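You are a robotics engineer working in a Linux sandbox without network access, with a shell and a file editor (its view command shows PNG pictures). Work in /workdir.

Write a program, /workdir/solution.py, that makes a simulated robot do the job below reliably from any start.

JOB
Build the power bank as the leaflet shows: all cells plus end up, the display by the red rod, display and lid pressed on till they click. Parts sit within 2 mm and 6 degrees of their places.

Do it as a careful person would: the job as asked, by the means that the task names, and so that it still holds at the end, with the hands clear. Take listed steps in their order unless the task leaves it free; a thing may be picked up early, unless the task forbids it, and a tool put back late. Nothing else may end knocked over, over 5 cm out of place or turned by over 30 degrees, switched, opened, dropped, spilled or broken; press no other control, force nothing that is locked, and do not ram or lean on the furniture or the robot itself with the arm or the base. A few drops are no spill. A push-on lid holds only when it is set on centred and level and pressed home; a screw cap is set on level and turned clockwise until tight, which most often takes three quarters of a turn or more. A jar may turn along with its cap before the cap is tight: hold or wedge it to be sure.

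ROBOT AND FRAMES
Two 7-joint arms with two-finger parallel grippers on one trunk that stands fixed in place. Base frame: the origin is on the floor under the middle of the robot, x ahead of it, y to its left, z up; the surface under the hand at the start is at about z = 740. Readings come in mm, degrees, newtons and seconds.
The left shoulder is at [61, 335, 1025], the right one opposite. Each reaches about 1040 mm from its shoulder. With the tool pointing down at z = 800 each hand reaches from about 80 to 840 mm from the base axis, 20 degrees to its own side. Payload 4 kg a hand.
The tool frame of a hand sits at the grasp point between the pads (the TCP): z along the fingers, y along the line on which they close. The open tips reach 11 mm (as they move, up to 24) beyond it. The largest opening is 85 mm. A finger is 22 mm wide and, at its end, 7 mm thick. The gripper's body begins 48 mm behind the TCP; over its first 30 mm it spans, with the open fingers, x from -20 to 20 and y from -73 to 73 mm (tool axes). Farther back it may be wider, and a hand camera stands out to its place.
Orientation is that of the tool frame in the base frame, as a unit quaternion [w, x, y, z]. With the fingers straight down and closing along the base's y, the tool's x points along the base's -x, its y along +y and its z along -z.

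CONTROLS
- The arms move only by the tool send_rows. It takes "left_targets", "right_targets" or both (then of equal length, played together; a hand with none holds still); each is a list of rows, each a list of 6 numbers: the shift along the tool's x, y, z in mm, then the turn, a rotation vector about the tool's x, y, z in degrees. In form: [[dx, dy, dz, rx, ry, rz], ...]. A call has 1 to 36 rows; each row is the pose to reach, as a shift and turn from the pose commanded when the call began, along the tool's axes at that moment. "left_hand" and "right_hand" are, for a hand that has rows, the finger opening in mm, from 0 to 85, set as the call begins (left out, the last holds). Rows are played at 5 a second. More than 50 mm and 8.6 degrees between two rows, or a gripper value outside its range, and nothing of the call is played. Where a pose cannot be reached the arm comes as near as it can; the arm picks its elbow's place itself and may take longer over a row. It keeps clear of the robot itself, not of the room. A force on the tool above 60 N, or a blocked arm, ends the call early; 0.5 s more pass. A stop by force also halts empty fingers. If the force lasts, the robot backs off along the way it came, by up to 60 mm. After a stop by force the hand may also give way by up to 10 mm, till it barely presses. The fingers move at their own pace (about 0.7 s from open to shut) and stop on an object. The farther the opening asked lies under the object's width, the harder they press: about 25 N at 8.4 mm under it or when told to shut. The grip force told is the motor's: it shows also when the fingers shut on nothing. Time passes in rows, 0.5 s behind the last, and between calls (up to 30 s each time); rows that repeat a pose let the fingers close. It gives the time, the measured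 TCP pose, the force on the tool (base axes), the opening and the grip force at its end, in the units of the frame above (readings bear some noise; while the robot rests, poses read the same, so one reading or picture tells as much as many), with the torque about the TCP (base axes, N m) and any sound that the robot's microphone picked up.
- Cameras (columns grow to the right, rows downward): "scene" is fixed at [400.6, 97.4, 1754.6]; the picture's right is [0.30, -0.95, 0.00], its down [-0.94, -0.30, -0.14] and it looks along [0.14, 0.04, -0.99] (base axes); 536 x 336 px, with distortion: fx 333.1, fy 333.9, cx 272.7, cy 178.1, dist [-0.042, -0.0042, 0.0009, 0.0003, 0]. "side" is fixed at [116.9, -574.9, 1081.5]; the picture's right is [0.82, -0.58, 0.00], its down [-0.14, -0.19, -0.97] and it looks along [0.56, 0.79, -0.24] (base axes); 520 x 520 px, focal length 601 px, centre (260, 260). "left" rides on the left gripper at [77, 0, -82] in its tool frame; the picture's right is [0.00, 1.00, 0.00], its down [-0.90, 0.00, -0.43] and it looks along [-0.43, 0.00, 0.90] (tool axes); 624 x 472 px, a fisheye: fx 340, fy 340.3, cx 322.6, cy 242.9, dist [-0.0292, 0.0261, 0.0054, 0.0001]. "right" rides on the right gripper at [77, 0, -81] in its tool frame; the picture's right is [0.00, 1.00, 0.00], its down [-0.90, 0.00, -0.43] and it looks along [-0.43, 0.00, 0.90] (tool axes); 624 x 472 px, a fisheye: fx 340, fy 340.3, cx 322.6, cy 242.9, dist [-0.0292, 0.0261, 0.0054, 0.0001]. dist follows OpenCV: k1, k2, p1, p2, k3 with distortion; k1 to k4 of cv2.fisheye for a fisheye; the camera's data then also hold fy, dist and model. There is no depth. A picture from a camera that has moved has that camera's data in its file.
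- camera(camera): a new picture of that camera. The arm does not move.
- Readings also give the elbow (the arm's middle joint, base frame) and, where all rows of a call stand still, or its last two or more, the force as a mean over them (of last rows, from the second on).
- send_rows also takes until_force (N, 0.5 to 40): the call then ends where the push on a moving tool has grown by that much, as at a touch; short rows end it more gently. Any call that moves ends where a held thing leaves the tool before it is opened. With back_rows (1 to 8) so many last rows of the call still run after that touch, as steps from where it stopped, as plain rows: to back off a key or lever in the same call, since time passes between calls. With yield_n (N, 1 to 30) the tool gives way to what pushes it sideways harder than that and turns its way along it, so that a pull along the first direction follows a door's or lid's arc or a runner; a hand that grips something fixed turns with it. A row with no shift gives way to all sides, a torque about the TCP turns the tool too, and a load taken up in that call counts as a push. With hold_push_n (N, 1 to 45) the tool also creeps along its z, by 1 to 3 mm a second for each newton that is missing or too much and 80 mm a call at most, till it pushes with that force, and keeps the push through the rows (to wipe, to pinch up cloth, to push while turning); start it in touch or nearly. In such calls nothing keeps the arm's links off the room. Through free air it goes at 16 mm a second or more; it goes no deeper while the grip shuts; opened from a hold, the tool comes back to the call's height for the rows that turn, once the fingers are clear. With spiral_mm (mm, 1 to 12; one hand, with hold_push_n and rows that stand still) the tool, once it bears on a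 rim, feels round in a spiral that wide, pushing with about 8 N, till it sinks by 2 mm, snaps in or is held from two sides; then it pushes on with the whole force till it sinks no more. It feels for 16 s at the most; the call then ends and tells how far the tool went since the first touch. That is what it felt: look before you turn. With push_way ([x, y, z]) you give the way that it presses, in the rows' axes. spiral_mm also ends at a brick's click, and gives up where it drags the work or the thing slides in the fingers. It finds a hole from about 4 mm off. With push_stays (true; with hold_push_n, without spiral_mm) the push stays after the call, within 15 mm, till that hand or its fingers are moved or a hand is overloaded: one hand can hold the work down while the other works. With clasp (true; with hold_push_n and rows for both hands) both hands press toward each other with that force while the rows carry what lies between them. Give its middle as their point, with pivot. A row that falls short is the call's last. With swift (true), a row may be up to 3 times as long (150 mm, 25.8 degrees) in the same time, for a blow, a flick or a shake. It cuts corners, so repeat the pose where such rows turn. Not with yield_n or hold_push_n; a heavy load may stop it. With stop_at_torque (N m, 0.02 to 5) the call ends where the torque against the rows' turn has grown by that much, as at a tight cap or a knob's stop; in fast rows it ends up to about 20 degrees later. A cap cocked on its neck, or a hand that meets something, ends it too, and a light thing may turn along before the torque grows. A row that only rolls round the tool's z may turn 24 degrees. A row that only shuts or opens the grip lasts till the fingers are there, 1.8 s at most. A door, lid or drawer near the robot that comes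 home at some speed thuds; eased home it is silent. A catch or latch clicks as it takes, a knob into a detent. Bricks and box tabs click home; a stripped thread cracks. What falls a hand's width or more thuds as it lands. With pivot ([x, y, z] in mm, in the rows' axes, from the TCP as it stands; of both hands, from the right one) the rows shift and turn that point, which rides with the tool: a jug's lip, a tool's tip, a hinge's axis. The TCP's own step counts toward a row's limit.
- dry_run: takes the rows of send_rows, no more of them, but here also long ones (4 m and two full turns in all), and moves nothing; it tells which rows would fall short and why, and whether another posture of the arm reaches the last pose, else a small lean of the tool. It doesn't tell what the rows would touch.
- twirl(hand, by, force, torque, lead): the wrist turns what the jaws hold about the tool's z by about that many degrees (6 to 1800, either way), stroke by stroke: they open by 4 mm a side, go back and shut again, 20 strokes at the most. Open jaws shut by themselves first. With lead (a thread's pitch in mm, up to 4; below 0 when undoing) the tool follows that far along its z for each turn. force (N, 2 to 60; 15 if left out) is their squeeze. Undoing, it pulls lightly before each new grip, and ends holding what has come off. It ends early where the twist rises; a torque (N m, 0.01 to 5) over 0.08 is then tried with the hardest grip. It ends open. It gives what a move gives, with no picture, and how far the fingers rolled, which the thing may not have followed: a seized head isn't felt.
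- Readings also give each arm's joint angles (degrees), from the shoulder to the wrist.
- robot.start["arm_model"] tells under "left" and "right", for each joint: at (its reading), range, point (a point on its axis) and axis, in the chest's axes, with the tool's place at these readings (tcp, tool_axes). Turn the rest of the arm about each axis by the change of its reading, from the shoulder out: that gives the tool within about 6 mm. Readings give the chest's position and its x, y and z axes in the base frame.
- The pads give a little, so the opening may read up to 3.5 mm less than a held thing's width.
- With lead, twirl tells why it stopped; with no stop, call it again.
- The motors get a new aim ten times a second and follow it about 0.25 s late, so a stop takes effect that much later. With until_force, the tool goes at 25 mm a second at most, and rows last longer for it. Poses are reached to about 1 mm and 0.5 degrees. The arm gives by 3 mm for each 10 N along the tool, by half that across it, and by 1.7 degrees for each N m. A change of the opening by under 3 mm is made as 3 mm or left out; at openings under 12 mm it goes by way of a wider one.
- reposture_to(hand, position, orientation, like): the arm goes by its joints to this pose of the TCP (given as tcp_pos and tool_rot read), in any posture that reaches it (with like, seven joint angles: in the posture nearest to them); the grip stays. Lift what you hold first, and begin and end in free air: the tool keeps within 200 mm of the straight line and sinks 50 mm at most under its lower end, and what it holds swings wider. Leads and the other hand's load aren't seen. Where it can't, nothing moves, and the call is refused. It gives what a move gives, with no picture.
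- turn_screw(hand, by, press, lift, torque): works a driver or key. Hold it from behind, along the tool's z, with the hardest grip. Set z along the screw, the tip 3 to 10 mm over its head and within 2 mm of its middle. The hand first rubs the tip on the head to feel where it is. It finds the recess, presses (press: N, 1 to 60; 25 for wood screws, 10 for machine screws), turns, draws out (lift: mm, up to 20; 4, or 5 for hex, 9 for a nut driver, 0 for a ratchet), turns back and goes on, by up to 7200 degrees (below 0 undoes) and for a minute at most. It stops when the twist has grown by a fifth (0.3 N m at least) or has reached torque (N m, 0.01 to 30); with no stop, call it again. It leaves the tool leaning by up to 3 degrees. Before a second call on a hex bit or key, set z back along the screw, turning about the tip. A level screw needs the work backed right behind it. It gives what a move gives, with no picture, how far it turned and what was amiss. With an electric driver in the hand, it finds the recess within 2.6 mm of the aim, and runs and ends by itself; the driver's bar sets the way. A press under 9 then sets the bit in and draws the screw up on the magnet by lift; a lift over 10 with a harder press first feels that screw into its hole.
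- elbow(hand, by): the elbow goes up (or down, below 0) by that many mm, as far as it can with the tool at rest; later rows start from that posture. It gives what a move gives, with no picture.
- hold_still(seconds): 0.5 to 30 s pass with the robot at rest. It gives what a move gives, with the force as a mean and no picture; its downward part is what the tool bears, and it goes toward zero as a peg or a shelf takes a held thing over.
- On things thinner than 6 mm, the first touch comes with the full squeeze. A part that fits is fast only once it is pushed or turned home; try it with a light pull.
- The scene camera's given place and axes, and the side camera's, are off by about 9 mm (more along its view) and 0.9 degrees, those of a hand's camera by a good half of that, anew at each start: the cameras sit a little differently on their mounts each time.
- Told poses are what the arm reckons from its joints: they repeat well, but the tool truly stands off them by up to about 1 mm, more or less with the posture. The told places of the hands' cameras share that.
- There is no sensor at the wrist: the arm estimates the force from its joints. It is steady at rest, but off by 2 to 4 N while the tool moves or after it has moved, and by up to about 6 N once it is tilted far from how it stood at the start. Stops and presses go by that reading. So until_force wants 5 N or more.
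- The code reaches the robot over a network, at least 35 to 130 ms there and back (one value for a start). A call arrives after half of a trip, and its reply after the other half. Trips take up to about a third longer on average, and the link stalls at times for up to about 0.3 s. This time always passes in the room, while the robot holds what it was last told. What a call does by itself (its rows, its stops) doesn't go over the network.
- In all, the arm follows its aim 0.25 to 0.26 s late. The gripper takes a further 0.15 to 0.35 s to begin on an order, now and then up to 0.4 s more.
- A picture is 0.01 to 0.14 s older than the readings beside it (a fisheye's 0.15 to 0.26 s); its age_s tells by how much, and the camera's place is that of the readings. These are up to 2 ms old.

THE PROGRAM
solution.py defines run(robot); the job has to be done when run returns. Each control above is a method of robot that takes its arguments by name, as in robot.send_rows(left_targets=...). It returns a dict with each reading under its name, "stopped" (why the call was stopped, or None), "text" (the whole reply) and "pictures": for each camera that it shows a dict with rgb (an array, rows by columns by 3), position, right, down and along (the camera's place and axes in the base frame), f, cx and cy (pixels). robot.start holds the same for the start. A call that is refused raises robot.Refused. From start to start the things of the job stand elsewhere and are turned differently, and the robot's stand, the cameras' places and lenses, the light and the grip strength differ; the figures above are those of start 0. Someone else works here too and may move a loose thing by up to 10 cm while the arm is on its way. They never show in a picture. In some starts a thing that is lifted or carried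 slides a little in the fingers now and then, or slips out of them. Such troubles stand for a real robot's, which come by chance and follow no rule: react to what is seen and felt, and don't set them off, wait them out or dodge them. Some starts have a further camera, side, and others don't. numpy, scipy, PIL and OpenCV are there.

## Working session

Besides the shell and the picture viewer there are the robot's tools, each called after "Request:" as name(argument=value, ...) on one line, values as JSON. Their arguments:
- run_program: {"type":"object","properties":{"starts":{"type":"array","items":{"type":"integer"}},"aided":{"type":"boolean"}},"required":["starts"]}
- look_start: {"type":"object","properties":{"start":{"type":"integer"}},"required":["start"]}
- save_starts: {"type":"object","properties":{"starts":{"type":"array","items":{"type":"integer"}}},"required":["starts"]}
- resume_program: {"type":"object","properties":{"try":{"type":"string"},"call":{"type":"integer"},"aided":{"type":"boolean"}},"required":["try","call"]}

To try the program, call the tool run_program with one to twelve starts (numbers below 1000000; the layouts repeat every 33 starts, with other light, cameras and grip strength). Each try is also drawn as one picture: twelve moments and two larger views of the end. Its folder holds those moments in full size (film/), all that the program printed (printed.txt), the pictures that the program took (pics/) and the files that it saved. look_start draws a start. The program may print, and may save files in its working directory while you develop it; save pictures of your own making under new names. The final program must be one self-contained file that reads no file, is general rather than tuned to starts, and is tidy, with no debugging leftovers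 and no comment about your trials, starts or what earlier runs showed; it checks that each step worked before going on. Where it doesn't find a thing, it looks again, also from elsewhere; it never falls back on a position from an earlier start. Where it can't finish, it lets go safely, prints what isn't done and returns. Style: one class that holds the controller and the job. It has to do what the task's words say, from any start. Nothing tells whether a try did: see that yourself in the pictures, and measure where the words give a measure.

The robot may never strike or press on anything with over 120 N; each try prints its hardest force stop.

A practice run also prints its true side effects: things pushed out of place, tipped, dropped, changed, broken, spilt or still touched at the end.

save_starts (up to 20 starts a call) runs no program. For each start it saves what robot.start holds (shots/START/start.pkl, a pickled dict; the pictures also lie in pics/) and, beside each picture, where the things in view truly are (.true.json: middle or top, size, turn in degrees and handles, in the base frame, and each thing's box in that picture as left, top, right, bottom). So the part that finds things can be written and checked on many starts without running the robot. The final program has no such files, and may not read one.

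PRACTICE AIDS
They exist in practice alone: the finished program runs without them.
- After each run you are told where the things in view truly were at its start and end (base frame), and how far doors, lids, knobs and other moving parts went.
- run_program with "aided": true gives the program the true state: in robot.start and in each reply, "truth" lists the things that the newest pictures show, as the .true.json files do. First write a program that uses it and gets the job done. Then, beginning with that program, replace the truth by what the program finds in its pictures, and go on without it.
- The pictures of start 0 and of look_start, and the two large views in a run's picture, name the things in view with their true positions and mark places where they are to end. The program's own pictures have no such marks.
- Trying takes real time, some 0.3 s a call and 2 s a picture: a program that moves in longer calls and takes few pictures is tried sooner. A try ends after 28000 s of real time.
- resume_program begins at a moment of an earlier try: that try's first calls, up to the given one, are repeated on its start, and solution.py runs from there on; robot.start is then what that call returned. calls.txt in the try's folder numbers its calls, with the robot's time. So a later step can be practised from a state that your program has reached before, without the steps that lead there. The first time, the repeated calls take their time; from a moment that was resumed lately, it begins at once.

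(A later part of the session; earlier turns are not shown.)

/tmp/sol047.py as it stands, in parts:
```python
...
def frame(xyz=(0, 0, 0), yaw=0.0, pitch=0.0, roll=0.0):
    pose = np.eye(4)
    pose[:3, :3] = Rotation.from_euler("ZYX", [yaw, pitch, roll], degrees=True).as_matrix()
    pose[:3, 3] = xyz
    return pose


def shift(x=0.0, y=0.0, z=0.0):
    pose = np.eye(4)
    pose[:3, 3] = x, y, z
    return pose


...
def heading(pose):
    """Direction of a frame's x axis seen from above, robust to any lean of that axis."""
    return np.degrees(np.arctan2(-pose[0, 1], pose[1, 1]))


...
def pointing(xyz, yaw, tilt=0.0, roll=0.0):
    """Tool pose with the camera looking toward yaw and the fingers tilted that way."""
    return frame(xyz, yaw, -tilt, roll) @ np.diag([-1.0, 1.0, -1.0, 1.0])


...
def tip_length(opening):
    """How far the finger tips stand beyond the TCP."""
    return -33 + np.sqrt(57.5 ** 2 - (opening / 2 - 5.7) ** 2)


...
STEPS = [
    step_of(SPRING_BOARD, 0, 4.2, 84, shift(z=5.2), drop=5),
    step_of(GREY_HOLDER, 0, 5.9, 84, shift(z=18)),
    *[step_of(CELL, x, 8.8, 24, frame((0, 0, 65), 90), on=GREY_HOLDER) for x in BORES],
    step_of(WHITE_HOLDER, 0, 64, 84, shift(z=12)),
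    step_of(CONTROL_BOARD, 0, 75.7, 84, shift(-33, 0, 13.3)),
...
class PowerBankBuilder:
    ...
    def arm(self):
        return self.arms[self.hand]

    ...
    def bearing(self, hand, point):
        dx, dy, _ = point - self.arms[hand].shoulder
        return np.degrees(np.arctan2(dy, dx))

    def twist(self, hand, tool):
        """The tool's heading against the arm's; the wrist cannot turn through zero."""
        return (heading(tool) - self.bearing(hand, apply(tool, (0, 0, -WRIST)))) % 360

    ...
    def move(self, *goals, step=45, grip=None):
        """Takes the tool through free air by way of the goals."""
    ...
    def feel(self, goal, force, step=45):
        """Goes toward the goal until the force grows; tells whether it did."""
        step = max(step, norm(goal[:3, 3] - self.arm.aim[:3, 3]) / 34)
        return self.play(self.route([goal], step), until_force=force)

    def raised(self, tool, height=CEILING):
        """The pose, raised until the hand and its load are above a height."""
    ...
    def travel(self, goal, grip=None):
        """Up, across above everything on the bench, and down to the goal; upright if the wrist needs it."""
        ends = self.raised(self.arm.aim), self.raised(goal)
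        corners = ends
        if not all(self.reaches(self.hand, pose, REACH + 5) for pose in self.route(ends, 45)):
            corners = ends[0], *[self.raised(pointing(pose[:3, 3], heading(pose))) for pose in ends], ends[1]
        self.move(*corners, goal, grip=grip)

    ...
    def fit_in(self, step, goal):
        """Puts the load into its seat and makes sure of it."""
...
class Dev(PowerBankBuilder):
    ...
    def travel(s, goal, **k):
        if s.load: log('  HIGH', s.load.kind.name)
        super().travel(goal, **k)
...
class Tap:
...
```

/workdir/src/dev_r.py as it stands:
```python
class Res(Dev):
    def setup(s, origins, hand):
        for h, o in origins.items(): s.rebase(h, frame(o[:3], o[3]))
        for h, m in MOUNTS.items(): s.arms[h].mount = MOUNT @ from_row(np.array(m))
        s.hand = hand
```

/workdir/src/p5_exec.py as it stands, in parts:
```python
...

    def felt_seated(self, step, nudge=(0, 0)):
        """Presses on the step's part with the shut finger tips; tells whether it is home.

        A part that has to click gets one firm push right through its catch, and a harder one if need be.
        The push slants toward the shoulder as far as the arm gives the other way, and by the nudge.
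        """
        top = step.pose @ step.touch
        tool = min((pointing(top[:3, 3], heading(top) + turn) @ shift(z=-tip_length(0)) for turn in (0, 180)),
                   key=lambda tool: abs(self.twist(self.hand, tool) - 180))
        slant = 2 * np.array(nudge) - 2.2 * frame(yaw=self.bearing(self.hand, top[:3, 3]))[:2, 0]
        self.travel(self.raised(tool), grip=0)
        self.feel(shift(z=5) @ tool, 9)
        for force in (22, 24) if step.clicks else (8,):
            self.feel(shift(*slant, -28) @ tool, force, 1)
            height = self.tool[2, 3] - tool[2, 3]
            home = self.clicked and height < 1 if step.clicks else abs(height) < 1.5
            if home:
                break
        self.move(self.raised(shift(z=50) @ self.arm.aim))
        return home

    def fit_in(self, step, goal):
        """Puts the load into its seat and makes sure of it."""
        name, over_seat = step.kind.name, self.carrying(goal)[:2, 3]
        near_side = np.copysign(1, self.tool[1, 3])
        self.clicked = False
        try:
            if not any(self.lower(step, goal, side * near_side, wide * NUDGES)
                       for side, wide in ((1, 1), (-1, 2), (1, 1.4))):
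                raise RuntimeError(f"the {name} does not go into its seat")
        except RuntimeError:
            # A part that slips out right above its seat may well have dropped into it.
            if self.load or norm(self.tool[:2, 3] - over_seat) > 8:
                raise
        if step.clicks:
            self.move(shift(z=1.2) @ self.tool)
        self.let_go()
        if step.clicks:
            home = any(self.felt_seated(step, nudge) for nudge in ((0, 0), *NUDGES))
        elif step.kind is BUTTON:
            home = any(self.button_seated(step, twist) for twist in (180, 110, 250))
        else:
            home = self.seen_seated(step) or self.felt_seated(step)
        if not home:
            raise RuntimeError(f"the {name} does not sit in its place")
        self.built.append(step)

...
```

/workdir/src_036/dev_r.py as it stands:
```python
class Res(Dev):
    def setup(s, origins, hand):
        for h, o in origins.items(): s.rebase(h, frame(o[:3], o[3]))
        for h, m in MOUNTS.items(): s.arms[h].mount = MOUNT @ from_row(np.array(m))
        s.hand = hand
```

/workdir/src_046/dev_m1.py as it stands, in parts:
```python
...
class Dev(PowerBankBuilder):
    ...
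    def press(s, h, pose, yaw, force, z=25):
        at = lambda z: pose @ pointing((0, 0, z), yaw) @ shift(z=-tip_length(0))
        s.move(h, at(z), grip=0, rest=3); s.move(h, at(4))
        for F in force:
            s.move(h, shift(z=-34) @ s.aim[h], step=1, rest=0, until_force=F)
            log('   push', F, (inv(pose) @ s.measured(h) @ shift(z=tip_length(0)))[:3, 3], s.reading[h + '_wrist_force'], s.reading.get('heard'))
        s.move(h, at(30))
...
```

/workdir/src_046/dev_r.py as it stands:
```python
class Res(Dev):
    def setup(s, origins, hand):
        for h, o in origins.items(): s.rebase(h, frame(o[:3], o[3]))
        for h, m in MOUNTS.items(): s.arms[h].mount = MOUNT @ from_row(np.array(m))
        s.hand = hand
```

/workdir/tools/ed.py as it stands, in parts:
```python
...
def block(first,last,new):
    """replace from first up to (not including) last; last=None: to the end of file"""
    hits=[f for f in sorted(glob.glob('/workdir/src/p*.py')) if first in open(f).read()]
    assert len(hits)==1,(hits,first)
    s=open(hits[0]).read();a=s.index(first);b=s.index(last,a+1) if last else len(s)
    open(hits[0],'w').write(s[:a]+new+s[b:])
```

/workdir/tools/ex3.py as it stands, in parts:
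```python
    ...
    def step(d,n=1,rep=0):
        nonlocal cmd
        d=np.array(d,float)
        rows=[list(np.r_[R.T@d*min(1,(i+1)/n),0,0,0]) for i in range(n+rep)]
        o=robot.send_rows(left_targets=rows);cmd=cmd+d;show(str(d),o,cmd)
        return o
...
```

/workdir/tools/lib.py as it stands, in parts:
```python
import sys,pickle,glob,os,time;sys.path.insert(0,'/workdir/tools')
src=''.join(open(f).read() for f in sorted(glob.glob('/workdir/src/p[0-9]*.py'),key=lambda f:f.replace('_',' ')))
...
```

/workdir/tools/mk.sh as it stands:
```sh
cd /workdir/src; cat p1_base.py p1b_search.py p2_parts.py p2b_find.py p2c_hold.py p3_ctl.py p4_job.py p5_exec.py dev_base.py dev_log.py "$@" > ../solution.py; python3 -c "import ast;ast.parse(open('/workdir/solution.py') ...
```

```bash
cd /workdir; grep -v "^  mv\|  view\|^left_\|^right_\|^chest" runs/050_start475/log.txt | cut -c1-250
```

```text
clock: 911.8
left joints allow a turn about the tool's z of: [140.0, -260.0]
heard: snap
stopped in row 22 (left hand): the force on the tool changed by as much as was asked; the commanded pose now lies on the row's line, as far along as the tool got
  T start {'control': (621, 80, 839, -90, 0), 'button': (621, 69, 844, 157, 0), 'sleeve': (620, 80, 801, 90, 0), 'display': (621, 38, 842, -90, 0), 'lid': (621, 80, 845, -90, 0), 'cap': (620, 80, 795, -90, 0)}
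P -7 1 [ -6.    -0.56 117.03] [1.4, -0.6, 2.3] None
P -7 2 [ -6.    -0.46 116.93] [1.0, -0.3, 3.8] None
P -7 3 [ -6.    -0.36 116.93] [0.6, 0.0, 5.3] None
P -7 4 [ -6.    -0.76 116.93] [1.8, -0.1, 6.1] None
P -7 5 [ -6.    -0.66 116.83] [0.9, -0.2, 7.7] None
P -7 6 [ -6.    -0.66 116.83] [1.1, -0.1, 9.0] None
P -7 7 [ -6.    -0.66 116.83] [0.9, 0.0, 10.5] None
P -7 8 [ -5.9   -0.56 116.73] [0.4, 0.3, 11.8] None
P -7 9 [ -5.9   -0.46 116.73] [0.0, 0.6, 13.2] None
P -7 10 [ -5.8   -0.26 116.73] [-0.4, 0.9, 14.6] None
P -7 11 [ -5.8   -0.16 116.63] [-1.0, 1.1, 16.0] None
P -7 12 [ -5.8   -0.06 116.63] [-1.4, 1.4, 17.5] None
P -7 13 [ -5.7   -0.16 116.63] [-1.0, 2.0, 18.9] None
P -7 14 [ -5.7   -0.16 116.63] [-1.1, 2.2, 20.3] None
P -7 15 [ -5.8   -0.16 116.33] [-0.6, 1.1, 21.0] None
P -7 16 [ -5.8   -0.16 116.33] [-0.6, 1.2, 21.1] None
P -7 17 [ -5.8   -0.06 116.33] [-1.3, 1.6, 23.7] None
P -7 18 [ -5.8    0.04 116.33] [-1.6, 1.9, 25.2] None
P -7 19 [ -5.8    0.14 116.23] [-2.1, 2.1, 26.5] None
  T pressed {'control': (622, 80, 839, -90, 0), 'button': (622, 68, 843, 157, 0), 'sleeve': (621, 80, 801, 90, 0), 'display': (622, 38, 842, -90, 0), 'lid': (621, 80, 844, -90, 0), 'cap': (621, 80, 795, -90, 0)}
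  T released {'control': (621, 80, 839, -90, 0), 'button': (621, 68, 844, 157, 0), 'sleeve': (620, 80, 801, 90, 0), 'display': (621, 38, 842, -90, 0), 'lid': (621, 80, 845, -90, 0), 'cap': (620, 80, 795, -90, 0)}
H 1.713219244700781
P -62 1 [-61.8   -0.17 116.63] [1.3, 1.4, 2.2] None
P -62 2 [-61.9   -0.17 116.53] [1.2, 1.0, 3.6] None
P -62 3 [-61.9    0.13 116.53] [0.8, 1.3, 4.9] None
P -62 4 [-61.9   -0.07 116.43] [1.3, 1.8, 6.3] None
P -62 5 [-61.9    0.03 116.43] [0.9, 2.0, 7.8] None
P -62 6 [-61.9    0.13 116.33] [0.8, 2.1, 9.1] None
P -62 7 [-61.9    0.23 116.33] [0.5, 2.3, 10.6] None
P -62 8 [-61.9    0.43 116.23] [0.0, 2.6, 12.1] None
P -62 9 [-61.9    0.63 116.23] [-0.4, 2.7, 13.5] None
P -62 10 [-62.     0.23 116.13] [0.1, 2.7, 15.0] None
P -62 11 [-62.     0.53 116.03] [-0.5, 2.3, 16.4] None
P -62 12 [-62.     0.43 116.03] [-0.5, 2.9, 17.7] None
P -62 13 [-62.     0.43 116.03] [-0.6, 3.0, 17.8] None
P -62 14 [-62.     0.53 116.03] [-0.7, 3.2, 19.1] None
P -62 15 [-62.1    0.73 116.03] [-1.3, 3.5, 20.7] None
  T pressed {'control': (622, 80, 839, -90, 1), 'button': (622, 68, 843, 157, 1), 'sleeve': (621, 80, 801, 90, 1), 'display': (622, 38, 842, -90, 1), 'lid': (622, 80, 845, -90, 1), 'cap': (621, 80, 795, -90, 1)}
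  T released {'control': (621, 80, 839, -90, 0), 'button': (621, 68, 844, 157, 0), 'sleeve': (620, 80, 801, 90, 0), 'display': (621, 38, 842, -90, 0), 'lid': (621, 80, 845, -90, 0), 'cap': (620, 80, 795, -90, 0)}
H 1.713219244700781
P 64 1 [ 64.3    0.07 116.73] [0.1, 1.0, 3.3] None
P 64 2 [ 64.4   -0.23 116.63] [0.3, 1.3, 4.6] None
P 64 3 [ 64.3    0.07 116.53] [-0.5, 1.0, 5.9] None
P 64 4 [ 64.3   -0.33 116.53] [0.8, 0.4, 7.2] None
P 64 5 [ 64.3   -0.23 116.53] [0.4, 0.7, 8.1] None
P 64 6 [ 64.3   -0.33 116.43] [0.5, 0.6, 9.2] None
P 64 7 [ 64.4   -0.23 116.43] [0.1, 0.9, 10.6] None
P 64 8 [ 64.4   -0.13 116.33] [-0.2, 1.2, 11.8] None
P 64 9 [ 64.3    0.07 116.33] [-0.6, 1.6, 13.2] None
P 64 10 [ 64.3    0.27 116.33] [-1.0, 1.7, 14.6] None
P 64 11 [ 64.4    0.27 116.33] [-1.0, 1.6, 14.6] None
P 64 12 [ 64.4    0.07 116.23] [-0.7, 2.3, 15.8] None
P 64 13 [ 64.4    0.47 116.23] [-1.6, 2.2, 17.2] None
P 64 14 [ 64.4    0.17 116.13] [-0.7, 1.7, 18.4] None
P 64 15 [ 64.5    0.47 116.13] [-1.4, 2.9, 19.9] None
  T pressed {'control': (622, 80, 839, -90, 0), 'sleeve': (621, 80, 801, 90, 0), 'display': (622, 38, 842, -90, 0), 'lid': (621, 79, 845, -90, 1), 'cap': (621, 80, 795, -90, 0)}
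  T released {'control': (621, 80, 839, -90, 0), 'sleeve': (620, 80, 801, 90, 0), 'display': (621, 38, 842, -90, 0), 'lid': (621, 80, 845, -90, 0), 'cap': (620, 80, 795, -90, 0)}
H 1.8132192447008038
PULL 1 [  0.    -0.25 112.33] [3.0, -2.6, -0.7] 29.3 None
PULL 2 [ -0.2   -0.35 112.43] [2.8, -2.4, -3.4] 29.3 None
PULL 3 [  0.1   -0.25 113.53] [3.5, -2.3, -3.8] 29.3 None
PULL 4 [ -0.1   -0.15 115.03] [3.1, -2.8, -4.3] 29.3 None
PULL 5 [ -0.2   -0.25 116.33] [2.9, -3.0, -5.0] 29.3 None
PULL 6 [  0.1    0.15 117.53] [3.0, -2.7, -5.1] 29.3 None
PULL 7 [  0.1    0.15 117.33] [3.0, -2.7, -5.0] 29.3 None
PULL 8 [ -0.3   -0.05 118.83] [2.4, -2.3, -5.5] 29.3 None
PULL 9 [ -0.4   -0.05 119.93] [2.4, -2.3, -5.8] 29.3 None
PULL 10 [ -0.5    0.05 121.33] [2.7, -2.0, -5.5] 29.3 None
PULL 11 [ -0.5    0.15 122.33] [2.2, -1.6, -5.7] 29.3 None
  T pulled {'control': (620, 81, 849, -90, 0), 'button': (621, 69, 854, 157, 0), 'sleeve': (620, 81, 811, 90, 0), 'display': (620, 39, 852, -90, 0), 'lid': (620, 80, 855, -90, 0), 'cap': (620, 80, 805, -90, 0)}
```

```bash
cd /workdir; cat > /tmp/e1.py <<'E'
import sys; sys.path.insert(0,'/workdir/tools'); from ed import *
block('    def felt_seated(self, step, nudge=(0, 0)):','    def fit_in(self, step, goal):','''    def press(self, nudge):
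        """Pushes down without letting up, until just past a click or as hard as the stack bears.

        The push slants toward the shoulder as far as the arm gives the other way, and by the nudge.
        """
        slant = 0.14 * (nudge - frame(yaw=self.bearing(self.hand, self.tool[:3, 3]))[:2, 0])
        for _ in range(12):
            clicked = self.clicked
            self.feel(shift(*slant, -2) @ self.arm.aim, 15, 1)
            if clicked or self.reading[self.hand + "_wrist_force"][2] > 24:
                break

    def felt_seated(self, step, nudge=(0, 0)):
        """Touches the step's part with the shut finger tips, presses it on if it must click; tells whether it is home."""
        top = step.pose @ step.touch
        tool = min((pointing(top[:3, 3], heading(top) + turn) @ shift(z=-tip_length(0)) for turn in (0, 180)),
                   key=lambda tool: abs(self.twist(self.hand, tool) - 180))
        self.travel(self.raised(tool), grip=0)
        self.feel(shift(z=5) @ tool, 9)
        touched = self.feel(shift(z=-15) @ tool, 8, 1)
        if touched and step.clicks:
            self.press(np.array(nudge))
        height = self.tool[2, 3] - tool[2, 3]
        self.move(self.raised(shift(z=50) @ self.arm.aim))
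        return self.clicked and height < 2 if step.clicks else abs(height) < 1.5

''')
rep('''"""Touches the step's part with the shut finger tips, presses it on if it must click; tells whether it is home."""''','''"""Feels with the shut finger tips whether the step's part is home; one that must click is pressed on."""''')
E
python3 /tmp/e1.py; cat > src/dev_x.py <<'E'
MOUNTS = {'left': [0.45,-1.91,0.64,-0.87,0.15,0.01], 'right': [0.31,-2.33,5.68,-0.03,0.11,0.01]}
def run(robot):
    s = Res(Tap(robot)); s.setup({'left': [620.45,80.6,756.17,-90.11], 'right': [620.2,80.56,756.29,-90.02]}, 'left')
    s.built = STEPS[:13]
    s.felt_seated(STEPS[13])
E
bash tools/mk.sh dev_r.py dev_x.py; for r in 485 482; do n=$(grep -n "PLAN 11" runs/047_start$r/log.txt | head -1 | cut -d: -f1); tail -n +$n runs/047_start$r/log.txt | cut -c1-170 | head -75 | grep -v "sc 0.[012]"; done
```

```text
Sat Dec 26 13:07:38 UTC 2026
PLAN 11 button call 350 ('button', 'left', (0, 6, 0, 0), 0, 'cost 1.3', 'direct') 0s
  mv r call 351 t 652 [ 547.62 -239.28  246.29   90.21] e [-0.2  -1.12 -2.1 ]    F [-0.2, 0.4, -1.2] o 0.0  load None
  view 73 t 656
    fit button sc 0.64 n 58 pose [-56.54 192.73 -10.5   -0.    -0.    -0.01] d [-0.65  0.54  0.   -0.01 -0.    0.  ]
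    fit button sc 0.64 n 58 pose [-56.56 192.68 -10.67  -0.     0.     0.02] d [-0.67  0.49  0.   -0.   -0.    0.  ]
  REVIEW button True [-56.6  192.68 -10.67  -0.     0.     0.01] sc 0.68 st 0.00
  mv l call 356 t 663 [-61.74 189.42  34.06  30.15] e [-0.08  0.24 -0.01] 9   F [1.5, 2.6, 1.0] o 25.7  load None
  view 74 t 664
    fit button sc 0.54 n 60 pose [-56.32 192.91 -10.74  -0.     0.02   0.  ] d [ 0.27  0.23 -0.07 -0.01  0.01 -0.  ]
  mv l call 359 t 666 [-61.54 189.22  16.16  30.15] e [-0.    0.52  0.47] 9   F [1.3, 1.8, 0.7] o 25.7  load None
  mv l call 360 t 667 [-61.74 189.42  16.66  30.15] e [-0.08  0.24 -0.03]    F [1.6, 2.3, 1.0] o 11.6  load None
  mv l call 361 t 668 [-61.74 189.42  16.76  30.15] e [-0.08  0.24 -0.13]    F [1.6, 2.3, 1.0] o 11.6  load None
  view 75 t 669
    fit button sc 0.44 n 28 pose [ -56.52  192.51  -10.68 -149.92   -0.03   -0.1 ] d [ 0.01 -0.01 -0.    0.    0.    0.  ]
  HAND button [ 0.01 -0.01 -0.    0.    0.    0.  ] 
  mv l call 365 t 677 [  17.84   44.23  105.16 -179.85] e [ 0.23  0.22 -1.23]    F [2.1, 0.4, 0.9] o 11.6  load [11.89 44.25 77.7   0.15 -0.24  0.08]
  view 76 t 679
    fit button sc 0.82 n 28 pose [11.54 44.   95.01 -0.07 -0.16  0.04] d [-0.03 -0.04 -0.09  0.01  0.05  0.01]
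    fit button sc 0.78 n 28 pose [11.63 44.02 94.74 -0.07  0.1   0.03] d [ 0.06 -0.02  2.14  0.    0.31  0.01]
  HAND button [-0.03 -0.04 -0.09  0.01  0.05  0.01] 
    fit jig sc 0.64 n 260 pose [ 0.07  0.09 -0.03 -0.04 -0.01  0.  ] d [ 0.07  0.09 -0.03  0.   -0.01 -0.04]
    fit control board sc 0.81 n 274 pose [-0.54  0.49 75.61  0.27 -0.01  0.03] d [-0.6   0.41 -0.07  0.02 -0.    0.31]
  mv l call 370 t 684 [ 17.46   0.93 113.26 179.99] e [ 0.07  0.3  -5.12] 6 STOP  F [0.2, -0.6, 2.1] o 11.6  load [11.43  0.88 85.71  0.   -0.1   0.01]
  view 77 t 685
    fit button sc 0.79 n 28 pose [11.4   0.91 85.75 -0.06  0.12  0.03] d [-0.05  0.02  0.04 -0.    0.26 -0.01]
    fit button sc 0.62 n 28 pose [11.52  0.9  85.25 -0.06  0.23  0.04] d [ 0.08  0.01  2.03  0.01  0.37 -0.  ]
    fit button sc 0.33 n 40 pose [11.4   0.89 74.37 -0.05 -0.54  0.02] d [-0.05 -0.01 -1.34 -0.01 -0.4   0.  ]
    fit button sc 0.39 n 40 pose [11.46  0.9  73.78 -0.05  0.08  0.02] d [ 0.01 -0.    0.57 -0.01  0.22  0.  ]
  HAND button [-0.05  0.02  0.04 -0.    0.26 -0.01] 
  mv l call 373 t 686 [ 17.66   0.93 113.26 179.99] e [-0.24  0.32 -7.63] 8 STOP  F [1.0, -0.6, 2.3] o 11.6  load [11.7   1.02 85.73 -0.   -0.09  0.25]
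  view 78 t 688
    fit button sc 0.86 n 28 pose [11.86  0.1  85.96  0.42  0.56  0.16] d [-0.04 -0.02  0.09  0.01  0.22  0.01]
    fit button sc 0.84 n 28 pose [11.97  0.08 85.64  0.42  0.83  0.16] d [ 0.06 -0.04  2.27  0.01  0.49  0.01]
    fit button sc 0.33 n 40 pose [11.91  0.13 73.91  0.41  0.56  0.15] d [ 0.01  0.01  0.54  0.    0.22 -0.  ]
  HAND button [-0.04 -0.02  0.09  0.01  0.22  0.01] 
  mv l call 376 t 689 [  17.16   -1.47  115.46 -179.52] e [ 0.24 -1.2   0.95]    F [1.5, -0.5, -0.1] o 11.6  load [11.25 -1.77 88.    0.49 -0.03 -0.39]
  mv l call 377 t 691 [  17.16   -0.07  113.46 -179.44] e [ 0.17  0.19 -6.9 ] 8 STOP  F [1.7, 0.8, 1.2] o 11.6  load [11.28 -0.34 85.99  0.57 -0.11 -0.31]
  view 79 t 692
    fit button sc 0.64 n 28 pose [11.17 -0.41 85.72  0.42  0.21 -0.3 ] d [-0.06  0.01 -0.28 -0.    0.21 -0.  ]
    fit button sc 0.50 n 28 pose [11.32 -0.43 85.25  0.43  0.21 -0.3 ] d [ 0.09 -0.02  1.75 -0.    0.21  0.01]
    fit button sc 0.30 n 34 pose [11.23 -0.42 78.57  0.43 -0.02 -0.3 ] d [ 0.   -0.01  0.07  0.   -0.02  0.  ]
    fit button sc 0.34 n 40 pose [11.18 -0.38 74.47  0.41 -0.47 -0.3 ] d [-0.05  0.05 -1.53 -0.   -0.47 -0.01]
    fit button sc 0.34 n 40 pose [11.23 -0.42 73.83  0.43  0.2  -0.3 ] d [ 0.   -0.01  0.32  0.    0.2   0.  ]
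  HAND button [-0.06  0.01 -0.28 -0.    0.21 -0.  ] 
  mv l call 381 t 696 [ 17.35   1.33 113.26 179.98] e [-0.09 -0.19 -6.39] 8 STOP  F [1.8, 0.3, 1.5] o 11.6  load [11.5   1.45 85.49  0.   -0.07  0.34]
  view 80 t 696
    fit button sc 0.74 n 28 pose [11.42  0.46 85.42 -0.02  0.29  0.34] d [-0.05  0.01  0.12 -0.    0.28 -0.  ]
    fit button sc 0.59 n 28 pose [11.55  0.45 84.95 -0.01  0.4   0.34] d [ 0.08  0.01  2.15  0.    0.39 -0.  ]
    fit button sc 0.33 n 40 pose [11.42  0.5  74.08 -0.03 -0.31  0.34] d [-0.04  0.04 -1.22  0.   -0.32 -0.01]
    fit button sc 0.34 n 40 pose [11.49  0.47 73.59 -0.02  0.25  0.34] d [ 0.03  0.02  0.79 -0.01  0.24 -0.01]
  HAND button [-0.05  0.01  0.12 -0.    0.28 -0.  ] 
  mv l call 384 t 698 [  16.66   -0.07  115.06 -179.44] e [-0.37 -0.68  1.04]    F [2.2, -0.2, -0.2] o 11.6  load [10.79 -0.27 87.4   0.56  0.13 -0.23]
  mv l call 385 t 700 [  16.65    1.03  113.56 -179.44] e [-0.52  0.42 -6.77] 8 STOP  F [1.4, 0.0, 1.5] o 11.6  load [10.79  0.83 85.9   0.56  0.13 -0.23]
  view 81 t 701
    fit button sc 0.70 n 28 pose [10.12 -0.45 85.79  0.48  0.42 -0.2 ] d [-0.04  0.   -0.12 -0.    0.22 -0.  ]
    fit button sc 0.62 n 28 pose [10.26 -0.46 85.42  0.48  0.5  -0.2 ] d [ 0.09 -0.02  2.02 -0.    0.3   0.  ]
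PLAN 11 button call 391 ('button', 'right', (0, 0, 0, 0), 0, 'cost 0.0', 'direct') 0s
  view 84 t 728
    fit button sc 0.80 n 58 pose [321.82 161.84 -10.49   0.    -0.     0.01] d [-0.1  -0.49  0.01  0.01 -0.    0.  ]
    fit button sc 0.80 n 58 pose [321.93 161.93 -10.15   0.     0.02   0.03] d [ 0.01 -0.4   0.01  0.02  0.    0.  ]
  REVIEW button True [321.93 161.93 -10.15   0.     0.02   0.03] sc 0.80 st 0.01
  mv r call 396 t 735 [322.25 161.28  34.39  30.08] e [-0.05  0.7   0.19] 9   F [-1.2, 0.7, 1.6] o 25.5  load None
  view 85 t 736
    fit button sc 0.66 n 59 pose [321.99 162.39 -10.16   0.     0.02   0.03] d [ 0.05  0.46 -0.01 -0.01 -0.    0.  ]
  mv r call 399 t 737 [321.95 161.28  16.99  30.08] e [-0.31  0.55  0.16] 9   F [0.1, 1.3, 0.6] o 25.5  load None
  mv r call 400 t 739 [322.35 160.98  16.49  30.08] e [-0.12  1.01  0.66]    F [0.4, 0.8, 1.0] o 12.0  load None
  mv r call 401 t 740 [322.35 160.98  16.49  30.08] e [-0.12  1.01  0.66]    F [0.4, 0.9, 0.9] o 12.0  load None
  view 86 t 741
    fit button sc 0.45 n 28 pose [ 322.61  161.05  -10.21 -149.89   -0.02    0.2 ] d [-0.15 -0.02 -0.06  0.   -0.    0.  ]
  HAND button [-0.15 -0.02 -0.06  0.   -0.    0.  ] 
  view 87 t 755
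    fit button sc 0.63 n 30 pose [11.57 45.23 94.08 -0.09  1.75  1.95] d [-0.06 -0.06 -1.45  0.01 -0.29  0.  ]
    fit button sc 0.64 n 30 pose [11.76 45.18 93.62 -0.08  1.92  1.95] d [ 0.05 -0.04  0.59  0.01 -0.12  0.  ]
    fit button sc 0.58 n 28 pose [11.76 45.2  91.26 -0.08  2.04  1.95] d [ 0.04 -0.03  0.73  0.    0.    0.  ]
    fit button sc 0.36 n 28 pose [11.8  45.21 89.16 -0.08  2.04  1.94] d [ 0.07 -0.    1.13 -0.   -0.    0.  ]
    fit button sc 0.35 n 30 pose [11.61 45.28 82.07 -0.08  1.84  1.94] d [-0.04  0.   -0.97 -0.   -0.2  -0.  ]
  HAND button [ 0.14 -0.13 -1.9   0.01 -0.12  0.  ] 
PRINT Setback: the button has shifted in the fingers
  view 88 t 764
    fit button sc 0.53 n 30 pose [ -0.14 -71.96  19.28  89.94  -0.06  -0.04] d [ 0.01 -0.03 -0.01  0.   -0.09  0.  ]
    fit button sc 0.46 n 30 pose [ -0.11 -71.95  17.11  89.94   0.    -0.05] d [ 0.02 -0.05  0.33 -0.01 -0.02  0.  ]
    fit button sc 0.37 n 30 pose [ -0.16 -71.93  14.9   89.94   0.01  -0.05] d [ 0.04 -0.    0.62 -0.   -0.02  0.  ]
    fit button sc 0.35 n 30 pose [ -0.15 -71.77  14.5   89.94  -0.14  -0.05] d [ 0.2  -0.02  2.72 -0.01 -0.17  0.  ]
    fit button sc 0.38 n 30 pose [ -0.11 -72.02   8.18  89.94  -0.15  -0.03] d [-0.05 -0.05 -1.1   0.01 -0.18 -0.  ]
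    fit button sc 0.34 n 41 pose [ -0.18 -71.99   3.71  89.94  -0.06  -0.04] d [-0.03  0.02 -0.57  0.   -0.09 -0.  ]
  HAND button [ 0.01 -0.03 -0.01  0.   -0.09  0.  ] 
  mv r call 412 t 765 [ -0.33 -71.76  47.99 -90.15] e [-0.01  0.16  0.12]    F [-0.3, 2.1, 1.5] o 12.0  load [ -0.1  -71.94  19.38  89.85  -0.1   -0.1 ]
  mv r call 413 t 766 [ -0.13 -71.76  27.59 -90.04] e [-0.02 -0.04  0.52] 9   F [0.1, 2.9, 0.8] o 12.0  load [  0.1  -71.94  -1.02  89.97  -0.1   -0.1 ]
  mv r call 414 t 768 [  0.07 -71.76  16.59 -90.04] e [-0.02 -0.24  0.52] 6   F [-0.6, 1.4, 0.9] o 12.0  load [  0.3  -71.94 -12.02  89.97  -0.1   -0.1 ]
  mv r call 415 t 769 [  0.07 -71.86  16.69 -90.04] e [ 0.08 -0.24  0.42]    F [-0.8, 0.9, 0.2] o 21.6  load None
PLAN 11 button call 417 ('button', 'right', (0, 0, 0, 0), 0, 'cost 0.0', 'direct') 0s
  view 89 t 775
    fit button sc 0.30 n 59 pose [ -0.05 -72.44 -10.5   90.    -0.    -0.  ] d [-0.44  0.05 -0.   -0.   -0.    0.  ]
  REVIEW button True [ -0.02 -76.63 -10.52  90.    -0.01   0.01] sc 0.57 st 0.01
  mv r call 422 t 783 [  0.07 -76.76  33.89 -90.04] e [ 0.13 -0.09  0.31] 9   F [-0.8, 0.8, 1.5] o 25.5  load None
  view 90 t 784
    fit button sc 0.80 n 59 pose [ -0.23 -76.81 -10.49  90.    -0.    -0.  ] d [-0.19  0.21  0.03 -0.01  0.    0.  ]
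  mv r call 425 t 785 [ -0.13 -76.76  15.99 -90.04] e [0.13 0.11 0.79] 9   F [-0.5, 1.6, 0.8] o 25.5  load None
  mv r call 426 t 787 [ -0.23 -76.76  16.29 -90.04] e [0.13 0.21 0.49]    F [-0.4, 1.6, 0.6] o 12.0  load None
  mv r call 427 t 788 [ -0.23 -76.76  16.29 -90.04] e [0.13 0.21 0.49]    F [-0.5, 1.7, 0.6] o 12.0  load None
  view 91 t 789
    fit button sc 0.77 n 28 pose [ -0.19 -76.28 -10.4   89.96   0.13  -0.06] d [ 0.31 -0.01  0.12  0.   -0.   -0.  ]
  HAND button [ 0.31 -0.01  0.12  0.   -0.   -0.  ] 
  view 92 t 797
    fit button sc 0.80 n 29 pose [ 12.13 -44.16  95.68  -0.12  -0.22  -0.16] d [ 0.03 -0.03  0.08  0.   -0.14 -0.  ]
    fit button sc 0.80 n 29 pose [ 12.24 -44.17  95.51  -0.12  -0.22  -0.16] d [ 0.14 -0.04  2.41  0.   -0.15 -0.  ]
    fit button sc 0.32 n 28 pose [ 12.01 -44.13  88.35  -0.12  -0.53  -0.17] d [-0.1   0.01 -2.25 -0.   -0.46  0.  ]
    fit button sc 0.35 n 28 pose [ 12.1  -44.13  87.91  -0.12  -0.1   -0.17] d [-0.01  0.01 -0.19 -0.   -0.03  0.  ]
  HAND button [ 0.03 -0.03  0.08  0.   -0.14 -0.  ] 
    fit jig sc 0.73 n 251 pose [ 0.23 -0.22  0.09  0.05  0.    0.  ] d [ 0.23 -0.22  0.09  0.    0.    0.05]
    fit control board sc 0.79 n 262 pose [ 0.01  0.53 76.44  0.17  0.05  0.03] d [-0.22  0.74  0.64  0.03  0.05  0.12]
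  mv r call 435 t 801 [  11.37    1.05  108.19 -179.6 ] e [ 0.25  0.46 -0.15] 6   F [-0.5, 1.8, 0.5] o 12.0  load [11.88  0.98 81.58  0.4  -0.23 -0.08]
  LOWER button (np.float64(-1.0),) True
  mv r call 436 t 803 [  11.27    1.05  107.99 -179.6 ] e [0.35 0.46 0.05]    F [-0.5, 3.0, 0.3] o 21.6  load None
  mv r call 438 t 805 [  11.27    0.45  158.29 -179.6 ] e [ 0.36 -0.19 -0.23]    F [0.4, 0.5, 0.8] o 21.6  load None
  view 93 t 809
    fit jig sc 0.93 n 256 pose [ 0.14  0.22 -0.19  0.04 -0.    0.  ] d [ 0.14  0.22 -0.19  0.   -0.    0.04]
    fit button sc 0.42 n 56 pose [11.63  0.76 81.54  0.04 -0.01 -0.03] d [-0.5   0.53 -0.47 -0.03 -0.01  0.  ]
  SEATED button True
PLAN 12 sleeve call 441 ('sleeve', 'left', (0, 0, 0, 0), 0, 'cost 0.5', 'direct') 0s
  mv l call 443 t 817 [-279.15  179.27  136.38   76.13] e [ 1.23 -0.36 -1.93]    F [-1.6, -0.7, 0.2] o 85.1  load None
  view 94 t 818
    fit sleeve sc 0.47 n 593 pose [-278.4   177.44  -11.17   76.43    0.13    0.67] d [-0.23  2.05 -0.67  0.67  0.13  0.22]
    fit sleeve sc 0.32 n 609 pose [-277.17  178.35  -10.01   75.53   -7.34    0.19] d [ 0.4   1.08 -6.03  0.11 -2.08 -0.66]
    fit sleeve sc 0.83 n 591 pose [-277.3   177.03  -11.89   76.23    0.45   -1.11] d [-0.37  0.91 -0.75  0.73  0.36  0.04]
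```

```bash
cd /workdir; ls src tools; wc -l src/p*.py; cat tools/mk.sh; cat src/dev_x.py; cat src/dev_r.py
```

```text
src:
dev_base.py
dev_drop.py
dev_hook.py
dev_log.py
dev_m1.py
dev_r.py
dev_s.py
dev_slip.py
dev_x.py
p1_base.py
p1b_search.py
p2_parts.py
p2b_find.py
p2c_hold.py
p3_ctl.py
p4_job.py
p5_exec.py

tools:
b.sh
base.py
cal17.pkl
cal2.py
cal3.py
cal4.py
cam.py
det.py
disp.py
drop.py
ed.py
efit.py
ex1.py
ex2.py
ex3.py
ex4.py
k.sh
kin.py
lay.py
lay2.py
lc.py
leaf.py
lg.sh
lib.py
m_cal.py
m_jig.py
m_ortho.py
m_parts.py
m_res.py
map.py
mk.sh
mont.py
mounts.pkl
pl.py
pol.py
slv.py
stock.py
t.py
t465.py
t475.py
t_carry.py
t_sl.py
t_x.py
tb.py
tb2.py
tb3.py
v_.py
  276 src/p1_base.py
   70 src/p1b_search.py
  191 src/p2_parts.py
  182 src/p2b_find.py
   79 src/p2c_hold.py
  314 src/p3_ctl.py
  134 src/p4_job.py
  347 src/p5_exec.py
 1593 total
cd /workdir/src; cat p1_base.py p1b_search.py p2_parts.py p2b_find.py p2c_hold.py p3_ctl.py p4_job.py p5_exec.py dev_base.py dev_log.py "$@" > ../solution.py; python3 -c "import ast;ast.parse(open('/workdir/solution.py').read())"; date
MOUNTS = {'left': [0.45,-1.91,0.64,-0.87,0.15,0.01], 'right': [0.31,-2.33,5.68,-0.03,0.11,0.01]}
def run(robot):
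    s = Res(Tap(robot)); s.setup({'left': [620.45,80.6,756.17,-90.11], 'right': [620.2,80.56,756.29,-90.02]}, 'left')
    s.built = STEPS[:13]
    s.felt_seated(STEPS[13])
class Res(Dev):
    def setup(s, origins, hand):
        for h, o in origins.items(): s.rebase(h, frame(o[:3], o[3]))
        for h, m in MOUNTS.items(): s.arms[h].mount = MOUNT @ from_row(np.array(m))
        s.hand = hand
```

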